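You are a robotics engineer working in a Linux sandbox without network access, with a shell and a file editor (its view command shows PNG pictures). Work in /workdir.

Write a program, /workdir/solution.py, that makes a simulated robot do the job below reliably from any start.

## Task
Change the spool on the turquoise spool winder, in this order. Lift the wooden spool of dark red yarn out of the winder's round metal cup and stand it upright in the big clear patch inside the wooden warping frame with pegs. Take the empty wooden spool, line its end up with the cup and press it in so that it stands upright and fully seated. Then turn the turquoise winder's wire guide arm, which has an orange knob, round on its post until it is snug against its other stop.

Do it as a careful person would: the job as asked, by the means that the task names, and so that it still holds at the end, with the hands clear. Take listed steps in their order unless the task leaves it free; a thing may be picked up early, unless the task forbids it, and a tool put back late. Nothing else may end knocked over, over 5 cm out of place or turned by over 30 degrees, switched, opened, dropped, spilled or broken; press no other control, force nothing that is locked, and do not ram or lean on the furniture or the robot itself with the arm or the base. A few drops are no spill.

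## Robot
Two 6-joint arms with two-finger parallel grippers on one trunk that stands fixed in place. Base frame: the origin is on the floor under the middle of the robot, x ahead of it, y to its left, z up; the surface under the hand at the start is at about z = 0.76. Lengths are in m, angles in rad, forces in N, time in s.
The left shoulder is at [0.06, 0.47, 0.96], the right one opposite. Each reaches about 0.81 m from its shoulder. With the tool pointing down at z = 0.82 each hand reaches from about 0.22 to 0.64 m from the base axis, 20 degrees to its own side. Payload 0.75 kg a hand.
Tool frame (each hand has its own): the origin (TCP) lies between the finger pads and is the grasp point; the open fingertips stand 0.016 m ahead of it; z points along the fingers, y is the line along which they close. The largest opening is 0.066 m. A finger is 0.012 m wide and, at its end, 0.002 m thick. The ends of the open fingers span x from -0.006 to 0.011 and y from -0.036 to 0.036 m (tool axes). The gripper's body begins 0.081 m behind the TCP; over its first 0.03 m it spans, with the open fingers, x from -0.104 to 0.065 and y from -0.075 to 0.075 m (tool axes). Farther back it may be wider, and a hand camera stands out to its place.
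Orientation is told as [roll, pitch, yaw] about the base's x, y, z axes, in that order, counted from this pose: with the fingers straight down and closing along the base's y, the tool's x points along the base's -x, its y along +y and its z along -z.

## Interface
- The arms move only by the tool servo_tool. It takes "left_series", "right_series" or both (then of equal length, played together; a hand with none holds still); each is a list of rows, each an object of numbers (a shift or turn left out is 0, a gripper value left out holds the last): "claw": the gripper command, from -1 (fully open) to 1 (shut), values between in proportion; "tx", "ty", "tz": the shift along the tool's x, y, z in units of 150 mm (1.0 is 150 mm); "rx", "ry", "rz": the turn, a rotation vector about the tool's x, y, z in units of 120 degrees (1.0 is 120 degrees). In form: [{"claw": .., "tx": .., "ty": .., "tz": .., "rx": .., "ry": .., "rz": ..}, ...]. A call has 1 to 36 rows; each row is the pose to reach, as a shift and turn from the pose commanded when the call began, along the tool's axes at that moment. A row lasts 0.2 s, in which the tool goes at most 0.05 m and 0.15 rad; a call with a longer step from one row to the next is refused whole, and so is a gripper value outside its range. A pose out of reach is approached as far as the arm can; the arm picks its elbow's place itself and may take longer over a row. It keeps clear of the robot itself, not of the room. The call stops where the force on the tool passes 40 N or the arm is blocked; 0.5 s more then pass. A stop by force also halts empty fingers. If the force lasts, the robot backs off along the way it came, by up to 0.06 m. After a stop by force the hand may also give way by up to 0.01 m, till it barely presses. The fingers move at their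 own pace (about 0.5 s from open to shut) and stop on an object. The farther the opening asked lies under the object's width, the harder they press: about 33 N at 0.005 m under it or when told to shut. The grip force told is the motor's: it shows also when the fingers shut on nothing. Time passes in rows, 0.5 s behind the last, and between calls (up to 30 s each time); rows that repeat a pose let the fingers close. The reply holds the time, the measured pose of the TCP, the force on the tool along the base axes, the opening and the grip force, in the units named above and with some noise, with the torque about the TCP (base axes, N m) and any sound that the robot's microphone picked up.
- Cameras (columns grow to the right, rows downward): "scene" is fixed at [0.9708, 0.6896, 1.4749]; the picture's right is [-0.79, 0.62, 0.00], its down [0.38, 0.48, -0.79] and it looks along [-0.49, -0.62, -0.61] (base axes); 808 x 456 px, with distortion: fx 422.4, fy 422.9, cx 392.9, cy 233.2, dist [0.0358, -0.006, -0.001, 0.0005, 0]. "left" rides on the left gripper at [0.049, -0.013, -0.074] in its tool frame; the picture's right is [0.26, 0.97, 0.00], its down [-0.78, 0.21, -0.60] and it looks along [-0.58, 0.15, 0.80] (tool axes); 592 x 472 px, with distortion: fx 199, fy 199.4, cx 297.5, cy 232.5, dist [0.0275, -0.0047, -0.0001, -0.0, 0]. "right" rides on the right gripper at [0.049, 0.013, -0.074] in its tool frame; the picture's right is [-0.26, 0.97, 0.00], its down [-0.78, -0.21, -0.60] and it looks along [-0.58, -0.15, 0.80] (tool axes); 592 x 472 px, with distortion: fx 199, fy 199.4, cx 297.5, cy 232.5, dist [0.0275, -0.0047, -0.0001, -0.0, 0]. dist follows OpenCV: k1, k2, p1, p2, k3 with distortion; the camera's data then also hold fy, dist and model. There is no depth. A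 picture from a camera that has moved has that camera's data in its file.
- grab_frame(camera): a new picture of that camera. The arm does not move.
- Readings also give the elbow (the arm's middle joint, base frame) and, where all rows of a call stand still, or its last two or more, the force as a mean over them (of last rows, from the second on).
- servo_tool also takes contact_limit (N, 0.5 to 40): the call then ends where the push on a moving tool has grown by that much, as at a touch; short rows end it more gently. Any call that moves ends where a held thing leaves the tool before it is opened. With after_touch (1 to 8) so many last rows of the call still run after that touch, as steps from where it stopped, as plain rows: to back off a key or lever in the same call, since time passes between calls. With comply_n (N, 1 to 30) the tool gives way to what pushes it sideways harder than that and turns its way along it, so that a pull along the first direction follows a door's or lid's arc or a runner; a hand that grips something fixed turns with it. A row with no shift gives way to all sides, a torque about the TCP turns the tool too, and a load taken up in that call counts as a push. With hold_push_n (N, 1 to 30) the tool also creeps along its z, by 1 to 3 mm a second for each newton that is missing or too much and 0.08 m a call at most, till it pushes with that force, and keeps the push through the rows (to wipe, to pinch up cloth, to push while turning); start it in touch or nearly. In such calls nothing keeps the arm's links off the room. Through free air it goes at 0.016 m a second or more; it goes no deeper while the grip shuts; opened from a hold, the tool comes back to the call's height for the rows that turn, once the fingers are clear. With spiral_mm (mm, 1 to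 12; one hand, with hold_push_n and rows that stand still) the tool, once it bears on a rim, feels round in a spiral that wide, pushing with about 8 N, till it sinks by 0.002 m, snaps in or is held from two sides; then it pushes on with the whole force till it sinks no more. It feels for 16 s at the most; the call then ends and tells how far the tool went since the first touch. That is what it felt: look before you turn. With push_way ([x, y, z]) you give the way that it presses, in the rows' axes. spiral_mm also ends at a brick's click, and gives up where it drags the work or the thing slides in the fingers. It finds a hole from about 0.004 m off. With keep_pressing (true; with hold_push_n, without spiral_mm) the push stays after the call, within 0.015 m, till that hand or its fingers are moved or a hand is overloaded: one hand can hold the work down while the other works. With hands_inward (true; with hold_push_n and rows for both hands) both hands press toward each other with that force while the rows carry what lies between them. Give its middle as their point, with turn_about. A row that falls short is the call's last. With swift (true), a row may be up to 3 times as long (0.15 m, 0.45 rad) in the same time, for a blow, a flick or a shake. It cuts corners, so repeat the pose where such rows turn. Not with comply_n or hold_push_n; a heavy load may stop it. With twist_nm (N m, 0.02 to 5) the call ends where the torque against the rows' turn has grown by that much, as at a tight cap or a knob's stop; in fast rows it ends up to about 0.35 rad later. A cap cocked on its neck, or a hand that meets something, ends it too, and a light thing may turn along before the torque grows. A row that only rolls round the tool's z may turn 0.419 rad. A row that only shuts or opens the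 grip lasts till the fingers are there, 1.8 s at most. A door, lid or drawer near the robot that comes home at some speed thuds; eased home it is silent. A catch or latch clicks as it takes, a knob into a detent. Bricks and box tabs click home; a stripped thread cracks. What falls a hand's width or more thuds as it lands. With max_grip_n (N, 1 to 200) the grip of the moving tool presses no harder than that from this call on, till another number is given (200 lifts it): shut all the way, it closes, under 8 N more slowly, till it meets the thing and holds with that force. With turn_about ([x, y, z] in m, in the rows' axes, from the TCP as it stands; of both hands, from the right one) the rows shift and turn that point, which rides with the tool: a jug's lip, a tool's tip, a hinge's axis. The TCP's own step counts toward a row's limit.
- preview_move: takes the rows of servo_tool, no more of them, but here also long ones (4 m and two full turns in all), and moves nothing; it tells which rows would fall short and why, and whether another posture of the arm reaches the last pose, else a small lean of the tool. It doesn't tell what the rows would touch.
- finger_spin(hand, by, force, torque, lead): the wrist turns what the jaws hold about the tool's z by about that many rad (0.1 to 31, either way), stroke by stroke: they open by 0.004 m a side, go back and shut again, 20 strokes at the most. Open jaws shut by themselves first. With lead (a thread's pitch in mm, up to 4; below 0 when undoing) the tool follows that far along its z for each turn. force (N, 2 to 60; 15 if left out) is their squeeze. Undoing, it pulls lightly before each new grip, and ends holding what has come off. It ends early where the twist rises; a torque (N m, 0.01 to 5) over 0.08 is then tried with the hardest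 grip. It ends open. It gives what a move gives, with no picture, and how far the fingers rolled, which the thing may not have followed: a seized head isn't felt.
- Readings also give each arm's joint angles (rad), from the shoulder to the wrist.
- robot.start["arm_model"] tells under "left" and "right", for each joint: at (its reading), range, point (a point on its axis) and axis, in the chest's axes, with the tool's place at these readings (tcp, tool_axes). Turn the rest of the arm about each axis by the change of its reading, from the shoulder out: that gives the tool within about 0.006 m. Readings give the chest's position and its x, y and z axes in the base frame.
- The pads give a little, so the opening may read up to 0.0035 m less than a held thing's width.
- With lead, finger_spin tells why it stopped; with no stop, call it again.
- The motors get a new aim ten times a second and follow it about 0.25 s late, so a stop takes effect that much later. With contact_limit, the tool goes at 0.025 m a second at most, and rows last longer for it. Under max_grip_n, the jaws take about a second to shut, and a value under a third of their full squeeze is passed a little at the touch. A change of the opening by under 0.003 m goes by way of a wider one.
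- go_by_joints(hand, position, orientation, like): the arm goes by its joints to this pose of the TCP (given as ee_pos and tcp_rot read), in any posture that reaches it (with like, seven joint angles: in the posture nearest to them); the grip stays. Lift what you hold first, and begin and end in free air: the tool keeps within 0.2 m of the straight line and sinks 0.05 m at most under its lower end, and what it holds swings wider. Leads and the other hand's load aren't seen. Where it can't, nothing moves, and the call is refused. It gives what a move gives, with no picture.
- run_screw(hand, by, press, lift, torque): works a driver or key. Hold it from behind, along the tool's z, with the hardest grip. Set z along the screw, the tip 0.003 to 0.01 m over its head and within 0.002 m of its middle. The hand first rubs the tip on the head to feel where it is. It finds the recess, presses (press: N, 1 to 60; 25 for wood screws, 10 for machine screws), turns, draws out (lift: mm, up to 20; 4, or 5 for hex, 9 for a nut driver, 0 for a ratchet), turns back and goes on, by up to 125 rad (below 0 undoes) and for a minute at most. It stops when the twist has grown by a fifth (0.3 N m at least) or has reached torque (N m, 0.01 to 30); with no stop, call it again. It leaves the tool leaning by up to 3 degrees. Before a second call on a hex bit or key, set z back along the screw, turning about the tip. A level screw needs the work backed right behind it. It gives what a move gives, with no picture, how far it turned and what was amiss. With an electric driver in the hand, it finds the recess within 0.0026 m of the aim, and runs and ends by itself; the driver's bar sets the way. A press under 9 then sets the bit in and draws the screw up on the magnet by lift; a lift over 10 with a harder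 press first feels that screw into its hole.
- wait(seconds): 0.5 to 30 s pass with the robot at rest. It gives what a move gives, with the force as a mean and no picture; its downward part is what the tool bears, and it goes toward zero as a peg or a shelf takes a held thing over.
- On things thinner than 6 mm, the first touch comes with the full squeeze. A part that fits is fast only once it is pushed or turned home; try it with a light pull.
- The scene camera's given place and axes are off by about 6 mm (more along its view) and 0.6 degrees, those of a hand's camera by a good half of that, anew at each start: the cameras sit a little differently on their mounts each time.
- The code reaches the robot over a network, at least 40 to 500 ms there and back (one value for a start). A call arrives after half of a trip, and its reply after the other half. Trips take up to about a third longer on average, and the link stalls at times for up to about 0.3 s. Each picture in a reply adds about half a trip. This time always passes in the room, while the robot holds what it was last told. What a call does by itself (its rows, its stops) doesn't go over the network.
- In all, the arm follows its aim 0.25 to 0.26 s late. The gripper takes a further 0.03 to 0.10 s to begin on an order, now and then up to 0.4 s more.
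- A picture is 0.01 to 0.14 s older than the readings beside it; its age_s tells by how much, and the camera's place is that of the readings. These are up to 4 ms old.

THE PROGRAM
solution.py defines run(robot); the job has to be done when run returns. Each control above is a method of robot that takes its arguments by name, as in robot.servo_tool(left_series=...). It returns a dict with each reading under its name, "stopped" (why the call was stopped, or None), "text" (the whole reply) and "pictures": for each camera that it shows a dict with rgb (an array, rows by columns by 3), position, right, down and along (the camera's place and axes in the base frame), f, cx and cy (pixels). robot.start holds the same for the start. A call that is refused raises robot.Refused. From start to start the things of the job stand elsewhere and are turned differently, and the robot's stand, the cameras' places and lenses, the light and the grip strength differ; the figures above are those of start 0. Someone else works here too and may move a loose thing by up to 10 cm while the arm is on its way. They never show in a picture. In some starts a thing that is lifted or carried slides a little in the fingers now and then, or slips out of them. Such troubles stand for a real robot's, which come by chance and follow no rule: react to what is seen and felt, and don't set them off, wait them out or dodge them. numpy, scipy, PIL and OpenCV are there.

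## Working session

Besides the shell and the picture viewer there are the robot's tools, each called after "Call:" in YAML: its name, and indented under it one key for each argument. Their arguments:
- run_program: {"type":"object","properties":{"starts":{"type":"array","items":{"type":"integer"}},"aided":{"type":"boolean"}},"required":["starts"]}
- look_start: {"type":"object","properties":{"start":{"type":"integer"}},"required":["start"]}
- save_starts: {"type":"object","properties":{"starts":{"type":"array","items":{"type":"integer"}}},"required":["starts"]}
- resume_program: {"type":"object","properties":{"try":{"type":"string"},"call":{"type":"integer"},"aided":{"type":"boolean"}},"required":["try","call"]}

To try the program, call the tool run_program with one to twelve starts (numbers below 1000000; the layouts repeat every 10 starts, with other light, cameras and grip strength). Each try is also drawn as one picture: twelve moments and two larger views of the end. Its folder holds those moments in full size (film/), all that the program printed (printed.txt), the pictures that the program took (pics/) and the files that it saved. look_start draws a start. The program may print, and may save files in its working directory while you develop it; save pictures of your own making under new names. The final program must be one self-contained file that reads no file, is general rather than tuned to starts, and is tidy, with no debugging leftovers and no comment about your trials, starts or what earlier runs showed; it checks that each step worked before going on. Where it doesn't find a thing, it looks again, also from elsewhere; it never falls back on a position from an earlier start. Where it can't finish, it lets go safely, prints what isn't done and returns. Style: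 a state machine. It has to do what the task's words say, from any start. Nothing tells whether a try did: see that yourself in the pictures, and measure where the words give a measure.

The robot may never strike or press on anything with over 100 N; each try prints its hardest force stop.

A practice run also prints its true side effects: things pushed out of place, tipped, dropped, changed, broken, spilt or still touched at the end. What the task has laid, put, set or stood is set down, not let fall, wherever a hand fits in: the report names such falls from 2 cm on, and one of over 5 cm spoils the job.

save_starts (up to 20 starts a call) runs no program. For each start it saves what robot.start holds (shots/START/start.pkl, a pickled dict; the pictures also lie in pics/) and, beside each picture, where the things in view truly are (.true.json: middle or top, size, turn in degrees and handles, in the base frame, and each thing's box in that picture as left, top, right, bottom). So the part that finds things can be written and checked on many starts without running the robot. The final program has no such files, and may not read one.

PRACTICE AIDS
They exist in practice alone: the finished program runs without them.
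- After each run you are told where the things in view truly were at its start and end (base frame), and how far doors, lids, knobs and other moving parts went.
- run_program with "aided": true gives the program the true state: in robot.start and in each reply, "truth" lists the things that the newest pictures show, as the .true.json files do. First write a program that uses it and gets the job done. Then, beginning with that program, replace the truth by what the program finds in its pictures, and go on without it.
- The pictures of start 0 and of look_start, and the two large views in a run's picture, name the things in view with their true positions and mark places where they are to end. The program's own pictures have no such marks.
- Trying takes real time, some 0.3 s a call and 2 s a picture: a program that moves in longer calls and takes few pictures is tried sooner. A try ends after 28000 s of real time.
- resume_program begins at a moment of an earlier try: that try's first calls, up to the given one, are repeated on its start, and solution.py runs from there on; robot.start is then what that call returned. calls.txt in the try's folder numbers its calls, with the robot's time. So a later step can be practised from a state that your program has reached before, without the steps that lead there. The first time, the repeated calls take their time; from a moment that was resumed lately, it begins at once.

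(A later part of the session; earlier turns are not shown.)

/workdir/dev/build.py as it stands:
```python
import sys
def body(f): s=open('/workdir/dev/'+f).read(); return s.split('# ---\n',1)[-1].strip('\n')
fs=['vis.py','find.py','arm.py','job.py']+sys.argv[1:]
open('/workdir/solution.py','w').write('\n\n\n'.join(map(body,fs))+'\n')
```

Call:
run_program:
  starts: [4,5,6,8,10,11,12,13]
  aided: true

```text
start 4: the program crashed; ended at 119 s after 59 calls; force stops 0; side effects: spool is still touched; picture: runs/012_start4/film.png
truly, at the start (base frame, m): full spool middle [0.43, -0.08, 0.887], turned -90.0 degrees; space inside the warping board top [0.7, 0.32, 0.76], turned -90.0 degrees; empty spool middle [0.39, 0.313, 0.811], turned 140.0 degrees; spool winder chuck top [0.43, -0.08, 0.836], turned -90.0 degrees; spool winder guide arm middle [0.405, -0.185, 0.89], turned to 0.0 degrees (shut 0.0, open 75.0); spool winder run key middle [0.32, -0.12, 0.824], slid to -0.0 (shut 0.0, open 0.002); counter zero key middle [0.32, -0.055, 0.824], slid to -0.0 (shut 0.0, open 0.002); spool winder chuck middle [0.43, -0.08, 0.835], turned to -0.0 degrees (shut 0.0, open 360.0); spool winder middle [0.39, -0.05, 0.808], turned -90.0 degrees; taut yarn hank middle [0.576, 0.2, 0.813], turned -90.0 degrees; spool winder cord middle [0.429, -0.358, 0.769]
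truly, at the end (base frame, m): full spool middle [0.713, 0.319, 0.812], turned -46.0 degrees; space inside the warping board top [0.7, 0.32, 0.76], turned -90.0 degrees; empty spool middle [0.431, -0.082, 0.888], turned 108.0 degrees; spool winder chuck top [0.43, -0.08, 0.836], turned -90.0 degrees; spool winder guide arm middle [0.405, -0.185, 0.89], turned to 0.0 degrees (shut 0.0, open 75.0); spool winder chuck middle [0.43, -0.08, 0.835], turned to -3.1 degrees (shut 0.0, open 360.0); spool winder middle [0.39, -0.05, 0.808], turned -90.0 degrees; counter zero key middle [0.32, -0.055, 0.824], slid to -0.0 (shut 0.0, open 0.002); spool winder run key middle [0.32, -0.12, 0.824], slid to -0.0 (shut 0.0, open 0.002); spool winder cord middle [0.429, -0.358, 0.769]; taut yarn hank middle [0.576, 0.2, 0.813], turned -90.0 degrees; spool winder plug middle [0.573, -0.42, 0.78], turned -88.0 degrees; yarn cone middle [0.786, 0.079, 0.847], turned -90.0 degrees
truly, parts that move: spool winder guide arm turns from 0 (shut) to 75 (open) degrees: 0 at the start, 0 to 0 on the way, 0 at the end; spool winder run key slides from 0 (shut) to 2 (open) mm: -0 at the start, -0 to -0 on the way, -0 at the end; counter zero key slides from 0 (shut) to 2 (open) mm: -0 at the start, -0 to -0 on the way, -0 at the end; spool winder chuck turns from 0 (shut) to 360 (open) degrees: -0 at the start, -3.3 to -0 on the way, -3.1 at the end

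Traceback (most recent call last):
  File "solution.py", line 1047, in run
    try: _run(robot)
         ~~~~^^^^^^^
  File "solution.py", line 989, in run
    state = state()
  File "solution.py", line 1039, in g
    _S[0]=n; print('  # STATE',n,'cpu %.0f'%_time.process_time()); return f(self)
                                                                          ~^^^^^^
  File "solution.py", line 910, in seat_spool
    print("  # TAP", (self.foot() - self.winder.origin) @ turn(bearing_of(out) * UP) * 1e3)
                                                                          ^^^
NameError: name 'out' is not defined. Did you mean: 'oct'?

start 5: the program crashed; ended at 112 s after 59 calls; force stops 0; side effects: spool is still touched; picture: runs/012_start5/film.png
truly, at the start (base frame, m): full spool middle [0.48, -0.03, 0.887], turned -90.0 degrees; space inside the warping board top [0.75, 0.37, 0.76], turned -90.0 degrees; empty spool middle [0.506, 0.367, 0.811], turned -13.0 degrees; spool winder chuck top [0.48, -0.03, 0.836], turned -90.0 degrees; spool winder guide arm middle [0.455, -0.135, 0.89], turned to 0.0 degrees (shut 0.0, open 75.0); counter zero key middle [0.37, -0.005, 0.824], slid to -0.0 (shut 0.0, open 0.002); spool winder chuck middle [0.48, -0.03, 0.835], turned to -0.0 degrees (shut 0.0, open 360.0); spool winder run key middle [0.37, -0.07, 0.824], slid to -0.0 (shut 0.0, open 0.002); spool winder middle [0.44, 0.0, 0.808], turned -90.0 degrees; taut yarn hank middle [0.626, 0.25, 0.813], turned -90.0 degrees; ball winder crank middle [0.61, -0.97, 0.823], turned to 0.0 degrees (shut 0.0, open 360.0)
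truly, at the end (base frame, m): full spool middle [0.762, 0.371, 0.812], turned -44.0 degrees; empty spool middle [0.481, -0.031, 0.887], turned -49.0 degrees; spool winder chuck top [0.48, -0.03, 0.836], turned -90.0 degrees; spool winder guide arm middle [0.455, -0.135, 0.89], turned to 0.0 degrees (shut 0.0, open 75.0); spool winder chuck middle [0.48, -0.03, 0.835], turned to 1.1 degrees (shut 0.0, open 360.0); spool winder middle [0.44, 0.0, 0.808], turned -90.0 degrees; spool winder run key middle [0.37, -0.07, 0.824], slid to -0.0 (shut 0.0, open 0.002); counter zero key middle [0.37, -0.005, 0.824], slid to -0.0 (shut 0.0, open 0.002); spool winder cord middle [0.479, -0.308, 0.769]; taut yarn hank middle [0.626, 0.25, 0.813], turned -90.0 degrees; spool winder plug middle [0.623, -0.37, 0.78], turned -88.0 degrees; yarn cone middle [0.836, 0.129, 0.847], turned -90.0 degrees
truly, parts that move: spool winder guide arm turns from 0 (shut) to 75 (open) degrees: 0 at the start, 0 to 0 on the way, 0 at the end; counter zero key slides from 0 (shut) to 2 (open) mm: -0 at the start, -0 to -0 on the way, -0 at the end; spool winder chuck turns from 0 (shut) to 360 (open) degrees: -0 at the start, -0 to 2.9 on the way, 1.1 at the end; spool winder run key slides from 0 (shut) to 2 (open) mm: -0 at the start, -0 to -0 on the way, -0 at the end; ball winder crank turns from 0 (shut) to 360 (open) degrees: 0 at the start, 0 to 0 on the way, 0 at the end

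Traceback (most recent call last):
  File "solution.py", line 1047, in run
    try: _run(robot)
         ~~~~^^^^^^^
  File "solution.py", line 989, in run
    state = state()
  File "solution.py", line 1039, in g
    _S[0]=n; print('  # STATE',n,'cpu %.0f'%_time.process_time()); return f(self)
                                                                          ~^^^^^^
  File "solution.py", line 910, in seat_spool
    print("  # TAP", (self.foot() - self.winder.origin) @ turn(bearing_of(out) * UP) * 1e3)
                                                                          ^^^
NameError: name 'out' is not defined. Did you mean: 'oct'?

start 6: the program crashed; ended at 142 s after 61 calls; force stops 0; side effects: spool is still touched; picture: runs/012_start6/film.png
truly, at the start (base frame, m): full spool middle [0.48, -0.08, 0.887], turned -90.0 degrees; space inside the warping board top [0.75, 0.32, 0.76], turned -90.0 degrees; empty spool middle [0.428, 0.179, 0.811], turned -137.0 degrees; spool winder chuck top [0.48, -0.08, 0.836], turned -90.0 degrees; spool winder guide arm middle [0.455, -0.185, 0.89], turned to 0.0 degrees (shut 0.0, open 75.0); spool winder run key middle [0.37, -0.12, 0.824], slid to -0.0 (shut 0.0, open 0.002); counter zero key middle [0.37, -0.055, 0.824], slid to -0.0 (shut 0.0, open 0.002); spool winder chuck middle [0.48, -0.08, 0.835], turned to -0.0 degrees (shut 0.0, open 360.0); spool winder middle [0.44, -0.05, 0.808], turned -90.0 degrees; spool winder cord middle [0.479, -0.358, 0.769]
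truly, at the end (base frame, m): full spool middle [0.76, 0.321, 0.812], turned -53.0 degrees; empty spool middle [0.479, -0.078, 0.889], turned -155.0 degrees; spool winder chuck top [0.48, -0.08, 0.836], turned -90.0 degrees; spool winder guide arm middle [0.455, -0.185, 0.89], turned to 0.0 degrees (shut 0.0, open 75.0); spool winder chuck middle [0.48, -0.08, 0.835], turned to -1.6 degrees (shut 0.0, open 360.0); spool winder middle [0.44, -0.05, 0.808], turned -90.0 degrees; counter zero key middle [0.37, -0.055, 0.824], slid to -0.0 (shut 0.0, open 0.002); spool winder run key middle [0.37, -0.12, 0.824], slid to -0.0 (shut 0.0, open 0.002); spool winder cord middle [0.479, -0.358, 0.769]; taut yarn hank middle [0.626, 0.2, 0.813], turned -90.0 degrees; spool winder plug middle [0.623, -0.42, 0.78], turned -88.0 degrees; yarn cone middle [0.836, 0.079, 0.847], turned -90.0 degrees
truly, parts that move: spool winder guide arm turns from 0 (shut) to 75 (open) degrees: 0 at the start, 0 to 0 on the way, 0 at the end; spool winder run key slides from 0 (shut) to 2 (open) mm: -0 at the start, -0 to -0 on the way, -0 at the end; counter zero key slides from 0 (shut) to 2 (open) mm: -0 at the start, -0 to -0 on the way, -0 at the end; spool winder chuck turns from 0 (shut) to 360 (open) degrees: -0 at the start, -1.6 to 0.7 on the way, -1.6 at the end

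Traceback (most recent call last):
  File "solution.py", line 1047, in run
    try: _run(robot)
         ~~~~^^^^^^^
  File "solution.py", line 989, in run
    state = state()
  File "solution.py", line 1039, in g
    _S[0]=n; print('  # STATE',n,'cpu %.0f'%_time.process_time()); return f(self)
                                                                          ~^^^^^^
  File "solution.py", line 910, in seat_spool
    print("  # TAP", (self.foot() - self.winder.origin) @ turn(bearing_of(out) * UP) * 1e3)
                                                                          ^^^
NameError: name 'out' is not defined. Did you mean: 'oct'?

start 8: the program crashed; ended at 129 s after 67 calls; force stops 0; side effects: spool is still touched; picture: runs/012_start8/film.png
truly, at the start (base frame, m): full spool middle [0.43, -0.13, 0.887], turned -90.0 degrees; space inside the warping board top [0.7, 0.27, 0.76], turned -90.0 degrees; empty spool middle [0.374, 0.156, 0.811], turned 177.0 degrees; spool winder chuck top [0.43, -0.13, 0.836], turned -90.0 degrees; spool winder guide arm middle [0.405, -0.235, 0.89], turned to 0.0 degrees (shut 0.0, open 75.0); spool winder run key middle [0.32, -0.17, 0.824], slid to -0.0 (shut 0.0, open 0.002); counter zero key middle [0.32, -0.105, 0.824], slid to -0.0 (shut 0.0, open 0.002); spool winder chuck middle [0.43, -0.13, 0.835], turned to -0.0 degrees (shut 0.0, open 360.0); spool winder middle [0.39, -0.1, 0.808], turned -90.0 degrees; taut yarn hank middle [0.576, 0.15, 0.813], turned -90.0 degrees; spool winder cord middle [0.429, -0.408, 0.769]
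truly, at the end (base frame, m): full spool middle [0.713, 0.271, 0.812], turned -48.0 degrees; space inside the warping board top [0.7, 0.27, 0.76], turned -90.0 degrees; empty spool middle [0.431, -0.131, 0.887], turned 160.0 degrees; spool winder chuck top [0.43, -0.13, 0.836], turned -90.0 degrees; spool winder guide arm middle [0.405, -0.235, 0.89], turned to 0.0 degrees (shut 0.0, open 75.0); spool winder chuck middle [0.43, -0.13, 0.835], turned to -2.9 degrees (shut 0.0, open 360.0); spool winder middle [0.39, -0.1, 0.808], turned -90.0 degrees; counter zero key middle [0.32, -0.105, 0.824], slid to -0.0 (shut 0.0, open 0.002); spool winder run key middle [0.32, -0.17, 0.824], slid to -0.0 (shut 0.0, open 0.002); spool winder cord middle [0.429, -0.408, 0.769]; taut yarn hank middle [0.576, 0.15, 0.813], turned -90.0 degrees; spool winder plug middle [0.573, -0.47, 0.78], turned -88.0 degrees; yarn cone middle [0.786, 0.029, 0.847], turned -90.0 degrees
truly, parts that move: spool winder guide arm turns from 0 (shut) to 75 (open) degrees: 0 at the start, 0 to 0 on the way, 0 at the end; spool winder run key slides from 0 (shut) to 2 (open) mm: -0 at the start, -0 to -0 on the way, -0 at the end; counter zero key slides from 0 (shut) to 2 (open) mm: -0 at the start, -0 to -0 on the way, -0 at the end; spool winder chuck turns from 0 (shut) to 360 (open) degrees: -0 at the start, -2.9 to -0 on the way, -2.9 at the end
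take_spool: the spool isn't where it was
Traceback (most recent call last):
  File "solution.py", line 1047, in run
    try: _run(robot)
         ~~~~^^^^^^^
  File "solution.py", line 989, in run
    state = state()
  File "solution.py", line 1039, in g
    _S[0]=n; print('  # STATE',n,'cpu %.0f'%_time.process_time()); return f(self)
                                                                          ~^^^^^^
  File "solution.py", line 910, in seat_spool
    print("  # TAP", (self.foot() - self.winder.origin) @ turn(bearing_of(out) * UP) * 1e3)
                                                                          ^^^
NameError: name 'out' is not defined. Did you mean: 'oct'?

start 10: the program crashed; ended at 128 s after 58 calls; force stops 0; side effects: spool is still touched; picture: runs/012_start10/film.png
truly, at the start (base frame, m): full spool middle [0.48, -0.08, 0.887], turned -90.0 degrees; space inside the warping board top [0.75, 0.32, 0.76], turned -90.0 degrees; empty spool middle [0.391, 0.205, 0.811], turned -180.0 degrees; spool winder chuck top [0.48, -0.08, 0.836], turned -90.0 degrees; spool winder guide arm middle [0.455, -0.185, 0.89], turned to 0.0 degrees (shut 0.0, open 75.0); spool winder run key middle [0.37, -0.12, 0.824], slid to -0.0 (shut 0.0, open 0.002); counter zero key middle [0.37, -0.055, 0.824], slid to -0.0 (shut 0.0, open 0.002); spool winder chuck middle [0.48, -0.08, 0.835], turned to -0.0 degrees (shut 0.0, open 360.0); spool winder middle [0.44, -0.05, 0.808], turned -90.0 degrees; spool winder cord middle [0.479, -0.358, 0.769]
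truly, at the end (base frame, m): full spool middle [0.761, 0.322, 0.812], turned -52.0 degrees; space inside the warping board top [0.75, 0.32, 0.76], turned -90.0 degrees; empty spool middle [0.481, -0.081, 0.887], turned 163.0 degrees; spool winder chuck top [0.48, -0.08, 0.836], turned -90.0 degrees; spool winder guide arm middle [0.455, -0.185, 0.89], turned to 0.0 degrees (shut 0.0, open 75.0); spool winder chuck middle [0.48, -0.08, 0.835], turned to 6.3 degrees (shut 0.0, open 360.0); spool winder middle [0.44, -0.05, 0.808], turned -90.0 degrees; counter zero key middle [0.37, -0.055, 0.824], slid to -0.0 (shut 0.0, open 0.002); spool winder run key middle [0.37, -0.12, 0.824], slid to -0.0 (shut 0.0, open 0.002); spool winder cord middle [0.479, -0.358, 0.769]; taut yarn hank middle [0.626, 0.2, 0.813], turned -90.0 degrees; spool winder plug middle [0.623, -0.42, 0.78], turned -88.0 degrees; yarn cone middle [0.836, 0.079, 0.847], turned -90.0 degrees
truly, parts that move: spool winder guide arm turns from 0 (shut) to 75 (open) degrees: 0 at the start, 0 to 0 on the way, 0 at the end; spool winder run key slides from 0 (shut) to 2 (open) mm: -0 at the start, -0 to -0 on the way, -0 at the end; counter zero key slides from 0 (shut) to 2 (open) mm: -0 at the start, -0 to -0 on the way, -0 at the end; spool winder chuck turns from 0 (shut) to 360 (open) degrees: -0 at the start, -0.8 to 6.3 on the way, 6.3 at the end

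Traceback (most recent call last):
  File "solution.py", line 1047, in run
    try: _run(robot)
         ~~~~^^^^^^^
  File "solution.py", line 989, in run
    state = state()
  File "solution.py", line 1039, in g
    _S[0]=n; print('  # STATE',n,'cpu %.0f'%_time.process_time()); return f(self)
                                                                          ~^^^^^^
  File "solution.py", line 910, in seat_spool
    print("  # TAP", (self.foot() - self.winder.origin) @ turn(bearing_of(out) * UP) * 1e3)
                                                                          ^^^
NameError: name 'out' is not defined. Did you mean: 'oct'?

start 11: the program crashed; ended at 142 s after 66 calls; force stops 0; side effects: spool is still touched; picture: runs/012_start11/film.png
truly, at the start (base frame, m): full spool middle [0.43, -0.08, 0.887], turned -90.0 degrees; space inside the warping board top [0.7, 0.32, 0.76], turned -90.0 degrees; empty spool middle [0.319, 0.22, 0.811], turned -79.0 degrees; spool winder chuck top [0.43, -0.08, 0.836], turned -90.0 degrees; spool winder guide arm middle [0.405, -0.185, 0.89], turned to 0.0 degrees (shut 0.0, open 75.0); counter zero key middle [0.32, -0.055, 0.824], slid to -0.0 (shut 0.0, open 0.002); spool winder run key middle [0.32, -0.12, 0.824], slid to -0.0 (shut 0.0, open 0.002); spool winder chuck middle [0.43, -0.08, 0.835], turned to -0.0 degrees (shut 0.0, open 360.0); spool winder middle [0.39, -0.05, 0.808], turned -90.0 degrees; ball winder core middle [0.64, -0.58, 0.807], turned -90.0 degrees; taut yarn hank middle [0.576, 0.2, 0.813], turned -90.0 degrees; ball winder crank middle [0.56, -1.02, 0.823], turned to 0.0 degrees (shut 0.0, open 360.0)
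truly, at the end (base frame, m): full spool middle [0.713, 0.318, 0.812], turned -48.0 degrees; space inside the warping board top [0.7, 0.32, 0.76], turned -90.0 degrees; empty spool middle [0.43, -0.082, 0.888], turned -87.0 degrees; spool winder chuck top [0.43, -0.08, 0.836], turned -90.0 degrees; spool winder guide arm middle [0.405, -0.185, 0.89], turned to 0.0 degrees (shut 0.0, open 75.0); spool winder chuck middle [0.43, -0.08, 0.835], turned to 1.6 degrees (shut 0.0, open 360.0); spool winder middle [0.39, -0.05, 0.808], turned -90.0 degrees; counter zero key middle [0.32, -0.055, 0.824], slid to -0.0 (shut 0.0, open 0.002); spool winder run key middle [0.32, -0.12, 0.824], slid to -0.0 (shut 0.0, open 0.002); spool winder cord middle [0.429, -0.358, 0.769]; taut yarn hank middle [0.576, 0.2, 0.813], turned -90.0 degrees; spool winder plug middle [0.573, -0.42, 0.78], turned -88.0 degrees; yarn cone middle [0.786, 0.079, 0.847], turned -90.0 degrees
truly, parts that move: spool winder guide arm turns from 0 (shut) to 75 (open) degrees: 0 at the start, 0 to 0 on the way, 0 at the end; counter zero key slides from 0 (shut) to 2 (open) mm: -0 at the start, -0 to -0 on the way, -0 at the end; spool winder run key slides from 0 (shut) to 2 (open) mm: -0 at the start, -0 to -0 on the way, -0 at the end; spool winder chuck turns from 0 (shut) to 360 (open) degrees: -0 at the start, -0 to 3.1 on the way, 1.6 at the end; ball winder crank turns from 0 (shut) to 360 (open) degrees: 0 at the start, 0 to 0 on the way, 0 at the end
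take_spool: the spool isn't where it was
Traceback (most recent call last):
  File "solution.py", line 1047, in run
    try: _run(robot)
         ~~~~^^^^^^^
  File "solution.py", line 989, in run
    state = state()
  File "solution.py", line 1039, in g
    _S[0]=n; print('  # STATE',n,'cpu %.0f'%_time.process_time()); return f(self)
                                                                          ~^^^^^^
  File "solution.py", line 910, in seat_spool
    print("  # TAP", (self.foot() - self.winder.origin) @ turn(bearing_of(out) * UP) * 1e3)
                                                                          ^^^
NameError: name 'out' is not defined. Did you mean: 'oct'?

start 12: the program crashed; ended at 120 s after 60 calls; force stops 0; side effects: spool is still touched; picture: runs/012_start12/film.png
truly, at the start (base frame, m): full spool middle [0.43, -0.08, 0.887], turned -90.0 degrees; space inside the warping board top [0.7, 0.32, 0.76], turned -90.0 degrees; empty spool middle [0.319, 0.213, 0.811], turned 26.0 degrees; spool winder chuck top [0.43, -0.08, 0.836], turned -90.0 degrees; spool winder guide arm middle [0.405, -0.185, 0.89], turned to 0.0 degrees (shut 0.0, open 75.0); spool winder run key middle [0.32, -0.12, 0.824], slid to -0.0 (shut 0.0, open 0.002); counter zero key middle [0.32, -0.055, 0.824], slid to -0.0 (shut 0.0, open 0.002); spool winder chuck middle [0.43, -0.08, 0.835], turned to -0.0 degrees (shut 0.0, open 360.0); spool winder middle [0.39, -0.05, 0.808], turned -90.0 degrees; spool winder cord middle [0.429, -0.358, 0.769]; taut yarn hank middle [0.576, 0.2, 0.813], turned -90.0 degrees
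truly, at the end (base frame, m): full spool middle [0.711, 0.321, 0.812], turned -46.0 degrees; empty spool middle [0.431, -0.081, 0.887], turned 14.0 degrees; spool winder chuck top [0.43, -0.08, 0.836], turned -90.0 degrees; spool winder guide arm middle [0.405, -0.185, 0.89], turned to 0.0 degrees (shut 0.0, open 75.0); spool winder chuck middle [0.43, -0.08, 0.835], turned to -1.4 degrees (shut 0.0, open 360.0); spool winder middle [0.39, -0.05, 0.808], turned -90.0 degrees; counter zero key middle [0.32, -0.055, 0.824], slid to -0.0 (shut 0.0, open 0.002); spool winder run key middle [0.32, -0.12, 0.824], slid to -0.0 (shut 0.0, open 0.002); spool winder cord middle [0.429, -0.358, 0.769]; taut yarn hank middle [0.576, 0.2, 0.813], turned -90.0 degrees; spool winder plug middle [0.573, -0.42, 0.78], turned -88.0 degrees; yarn cone middle [0.786, 0.079, 0.847], turned -90.0 degrees
truly, parts that move: spool winder guide arm turns from 0 (shut) to 75 (open) degrees: 0 at the start, 0 to 0 on the way, 0 at the end; spool winder run key slides from 0 (shut) to 2 (open) mm: -0 at the start, -0 to -0 on the way, -0 at the end; counter zero key slides from 0 (shut) to 2 (open) mm: -0 at the start, -0 to -0 on the way, -0 at the end; spool winder chuck turns from 0 (shut) to 360 (open) degrees: -0 at the start, -1.4 to 1 on the way, -1.4 at the end

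Traceback (most recent call last):
  File "solution.py", line 1047, in run
    try: _run(robot)
         ~~~~^^^^^^^
  File "solution.py", line 989, in run
    state = state()
  File "solution.py", line 1039, in g
    _S[0]=n; print('  # STATE',n,'cpu %.0f'%_time.process_time()); return f(self)
                                                                          ~^^^^^^
  File "solution.py", line 910, in seat_spool
    print("  # TAP", (self.foot() - self.winder.origin) @ turn(bearing_of(out) * UP) * 1e3)
                                                                          ^^^
NameError: name 'out' is not defined. Did you mean: 'oct'?

start 13: the program crashed; ended at 119 s after 61 calls; force stops 0; side effects: spool is still touched; picture: runs/012_start13/film.png
truly, at the start (base frame, m): full spool middle [0.43, -0.08, 0.887], turned -90.0 degrees; space inside the warping board top [0.7, 0.32, 0.76], turned -90.0 degrees; empty spool middle [0.385, 0.16, 0.811], turned 101.0 degrees; spool winder chuck top [0.43, -0.08, 0.836], turned -90.0 degrees; spool winder guide arm middle [0.405, -0.185, 0.89], turned to 0.0 degrees (shut 0.0, open 75.0); counter zero key middle [0.32, -0.055, 0.824], slid to -0.0 (shut 0.0, open 0.002); spool winder run key middle [0.32, -0.12, 0.824], slid to -0.0 (shut 0.0, open 0.002); spool winder chuck middle [0.43, -0.08, 0.835], turned to -0.0 degrees (shut 0.0, open 360.0); spool winder middle [0.39, -0.05, 0.808], turned -90.0 degrees; taut yarn hank middle [0.576, 0.2, 0.813], turned -90.0 degrees
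truly, at the end (base frame, m): full spool middle [0.712, 0.32, 0.812], turned -46.0 degrees; space inside the warping board top [0.7, 0.32, 0.76], turned -90.0 degrees; empty spool middle [0.43, -0.082, 0.887], turned 88.0 degrees; spool winder chuck top [0.43, -0.08, 0.836], turned -90.0 degrees; spool winder guide arm middle [0.405, -0.185, 0.89], turned to 0.0 degrees (shut 0.0, open 75.0); spool winder chuck middle [0.43, -0.08, 0.835], turned to -3.2 degrees (shut 0.0, open 360.0); spool winder middle [0.39, -0.05, 0.808], turned -90.0 degrees; counter zero key middle [0.32, -0.055, 0.824], slid to -0.0 (shut 0.0, open 0.002); spool winder run key middle [0.32, -0.12, 0.824], slid to -0.0 (shut 0.0, open 0.002); spool winder cord middle [0.429, -0.358, 0.769]; taut yarn hank middle [0.576, 0.2, 0.813], turned -90.0 degrees; spool winder plug middle [0.573, -0.42, 0.78], turned -88.0 degrees; yarn cone middle [0.786, 0.079, 0.847], turned -90.0 degrees
truly, parts that move: spool winder guide arm turns from 0 (shut) to 75 (open) degrees: 0 at the start, 0 to 0 on the way, 0 at the end; counter zero key slides from 0 (shut) to 2 (open) mm: -0 at the start, -0 to -0 on the way, -0 at the end; spool winder run key slides from 0 (shut) to 2 (open) mm: -0 at the start, -0 to -0 on the way, -0 at the end; spool winder chuck turns from 0 (shut) to 360 (open) degrees: -0 at the start, -3.2 to -0 on the way, -3.2 at the end

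Traceback (most recent call last):
  File "solution.py", line 1047, in run
    try: _run(robot)
         ~~~~^^^^^^^
  File "solution.py", line 989, in run
    state = state()
  File "solution.py", line 1039, in g
    _S[0]=n; print('  # STATE',n,'cpu %.0f'%_time.process_time()); return f(self)
                                                                          ~^^^^^^
  File "solution.py", line 910, in seat_spool
    print("  # TAP", (self.foot() - self.winder.origin) @ turn(bearing_of(out) * UP) * 1e3)
                                                                          ^^^
NameError: name 'out' is not defined. Did you mean: 'oct'?
```

```bash
cd /workdir/dev && cat >> build.py <<'E'
import symtable,builtins,re
src=open('/workdir/solution.py').read(); top=symtable.symtable(src,'s','exec')
known={s.get_name() for s in top.get_symbols() if s.is_assigned() or s.is_imported() or s.is_namespace()}|set(dir(builtins))
def walk(t):
    for s in t.get_symbols():
        if s.is_global() and s.is_referenced() and s.get_name() not in known: print('UNDEFINED',t.get_name(),s.get_name())
    for c in t.get_children(): walk(c)
walk(top)
defs=set(re.findall(r'def (\w+)',src)); attrs=set(re.findall(r'\.(\w+)(?=[\w., ]*? = )',src))|set(re.findall(r'\.(\w+),',src))
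for a in set(re.findall(r'\b(?:self|arm|job|self\.left|self\.right)\.(\w+)',src)):
    if a not in defs|attrs: print('ATTR?',a)
for n in (known-set(dir(builtins)))|defs:
    if len(re.findall(r'\b%s\b'%n,src))<2 and n!='run' and not n.startswith('_'): print('UNUSED',n)
E
python3 build.py dbg.py; for d in ../runs/012_*; do echo == $d; grep "^HOLD\|^CUP\|^CAL\|isn't" $d/trace.txt | sed 's/HOLD //; s/tilt //; s/side //' | cut -c1-110 | tr '\n' ';'; echo; done
```

```text
UNDEFINED seat_spool out
ATTR? _goal
UNUSED SPOOL_R
UNUSED MOST_VISITS
UNUSED turn_onto
UNUSED UPRIGHT
== ../runs/012_start10
CAL left [0. 0.3 0.2 1.4 -3.6 -4. ] mount [0.4 0.2 -3.8] -> [475.9 -91.3 836. ] yaw -0.9 miss 0.3 0.88 0.89 0.;CUP [-0.3 -0.2 0.9];[1.9 0.2 -3.4] 49.7 0.1 m0.93;[1.9 0.2 -3.4] 49.8 0.1 m0.94;[2.6 0.2 -4.4] 51.4 4.6 m0.94;[2.6 0.1 -4.2] 51.8 4.6 m0.92;[0.5 0.3 -3. ] 49.5 0.5 m0.86;[0.4 0.4 -2.9] 49.6 0.6 m0.90;[0.6 0.3 -2.9] 49.6 0.5 m0.97;
== ../runs/012_start11
CAL left [-0. 0.2 -0.3 0.9 -1.7 3.2] mount [-1.8 -2.4 1.8] -> [442.2 -69.8 836. ] yaw 0.8 miss 0.3 0.86 0.90 0;CUP [0.9 -0.1 0. ];[1. 0.7 -3.8] 49.8 -0.1 m0.92;[1. 0.7 -3.8] 49.4 -0.0 m0.94;[0.9 0.8 -3.8] 49.4 0.0 m0.95;[1.1 0.8 -4. ] 49.6 0.1 m0.96;take_spool: the spool isn't where it was;[0.5 0.9 -4.4] 49.5 0.8 m0.94;[0.5 0.9 -4.4] 49.4 0.8 m0.92;[0.7 0.8 -4.4] 49.4 0.7 m0.94;
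== ../runs/012_start12
CAL left [-0. 0.1 -0.1 1.2 1.2 1.7] mount [-2.8 1.8 -1.2] -> [439.8 -72.7 836. ] yaw 0.7 miss 0.4 0.91 0.93 0.;CUP [-0.7 -0.2 0.3];[0.5 0.6 -5.2] 50.0 0.2 m0.93;[0.5 0.6 -5.2] 49.9 0.2 m0.93;[1.6 0.6 -10.2] 47.7 -0.8 m0.96;[1.6 0.7 -10.3] 47.8 -0.7 m0.96;[0.5 0.6 -5. ] 49.7 0.8 m0.89;[0.6 0.6 -5. ] 49.5 0.9 m0.93;[0.7 0.5 -5.1] 49.5 0.7 m0.93;
== ../runs/012_start13
CAL left [0. 0.3 -0.4 -2.7 -1.5 -1.2] mount [-0.2 1.2 -1.2] -> [418.1 -81.9 836. ] yaw -0.7 miss 0.5 0.91 0.94;CUP [1. -0.3 1.1];[2.1 0.6 -3.6] 49.8 -0.1 m0.92;[2.1 0.6 -3.6] 49.8 -0.1 m0.92;[2.2 0.7 -3.7] 49.8 -0.1 m0.94;[2.2 0.6 -3.7] 50.0 -0.1 m0.93;[1.4 0.7 -4.2] 49.8 0.5 m0.94;[1.5 0.7 -4.3] 49.7 0.4 m0.89;[1.7 0.6 -4.6] 49.7 0.4 m0.93;
== ../runs/012_start4
CAL left [0. 0.2 0.3 0.5 1.6 -2.6] mount [-4. -1.4 -1. ] -> [425.4 -87.1 836. ] yaw -0.8 miss 0.3 0.90 0.93 0.;CUP [0.3 0.2 1.1];[-0.5 1. -5. ] 49.8 -0.4 m0.90;[-0.5 1. -4.9] 49.5 -0.4 m0.90;[-0.4 1.1 -5. ] 49.5 -0.3 m0.94;[-0.4 1.1 -5.1] 49.6 -0.3 m0.96;[0.6 0.9 -4.2] 49.4 0.1 m0.93;[0.5 0.9 -4.1] 49.4 0.1 m0.90;[0.8 0.9 -4.4] 49.3 0.1 m0.93;
== ../runs/012_start5
CAL left [-0. 0.4 -0. -2.1 0.6 0.7] mount [0.4 -0.4 2.2] -> [477.1 -26.2 836. ] yaw 0.5 miss 0.7 0.92 0.94 0.9;CUP [0.7 -0.1 0.6];[-0.1 0.5 -5. ] 49.7 0.7 m0.88;[-0.1 0.5 -5. ] 49.7 0.7 m0.88;[0.9 0.7 -9.5] 47.7 1.3 m0.92;[2.5 0.7 -21.6] 47.9 0.1 m0.89;[2.2 0.8 -4.6] 49.9 0.2 m0.79;[9.9 0.9 -0.8] 46.3 1.9 m0.90;[10.7 0.8 -1.7] 46.0 1.8 m1.00;
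== ../runs/012_start6
CAL left [0. 0.4 -0.5 0.7 2.5 -1.6] mount [1.2 -1. -0.4] -> [476.5 -85.2 836. ] yaw -0.5 miss 0.4 0.90 0.93 0.;CUP [-0.7 -0.1 0.4];[-0.2 0.4 -4.9] 49.8 -0.1 m0.89;[-0.2 0.3 -4.9] 49.8 -0.1 m0.88;[0.5 0.3 -7.1] 48.5 1.1 m0.92;[0.5 0.3 -7.1] 48.6 1.2 m0.93;[1.8 0.6 -4.7] 49.9 0.1 m0.90;[1.8 0.6 -4.7] 49.8 0.1 m0.90;[10.5 0.4 -0.3] 40.1 2.5 m0.97;
== ../runs/012_start8
CAL left [-0. -0.1 0.2 3.5 0.3 -1.9] mount [5. 4.6 -6.6] -> [437. -135.3 836. ] yaw -0.8 miss 0.7 0.93 0.95 0.;CUP [-0.6 -0.5 0.5];[0.2 0.9 -4.1] 49.7 -0.1 m0.86;[0.2 0.8 -4.1] 49.6 -0.1 m0.89;[0.3 0.9 -4.2] 49.5 -0.1 m0.91;[0.2 0.8 -4. ] 49.8 -0.1 m0.89;take_spool: the spool isn't where it was;[0.7 0.9 -3.4] 49.6 3.0 m0.93;[0.7 1. -3.3] 49.7 3.0 m0.93;[0.9 0.9 -3.6] 49.6 3.0 m0.97;
```

```bash
cd /workdir/dev && sed -i 's/ @ turn(bearing_of(out) \* UP) \* 1e3)/ * 1e3)/; s/^PINCH = .*/PINCH = np.array([0.0, 0.0, -0.007])/' job.py && python3 build.py dbg.py && cat > sm.sh <<'E'
for d in /workdir/runs/$1_*; do echo "== $(basename $d)"; grep "^HOLD\|^TAP\|^GUIDE\|^[a-z_]*: \|one" $d/trace.txt | sed 's/HOLD //; s/tilt //; s/side //; s/\(\.[0-9][0-9]\)[0-9]*/\1/g' | cut -c1-110 | tr '\n' ';'; echo; done
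E
```

```text
ATTR? _goal
UNUSED MOST_VISITS
UNUSED turn_onto
UNUSED UPRIGHT
UNUSED SPOOL_R
```

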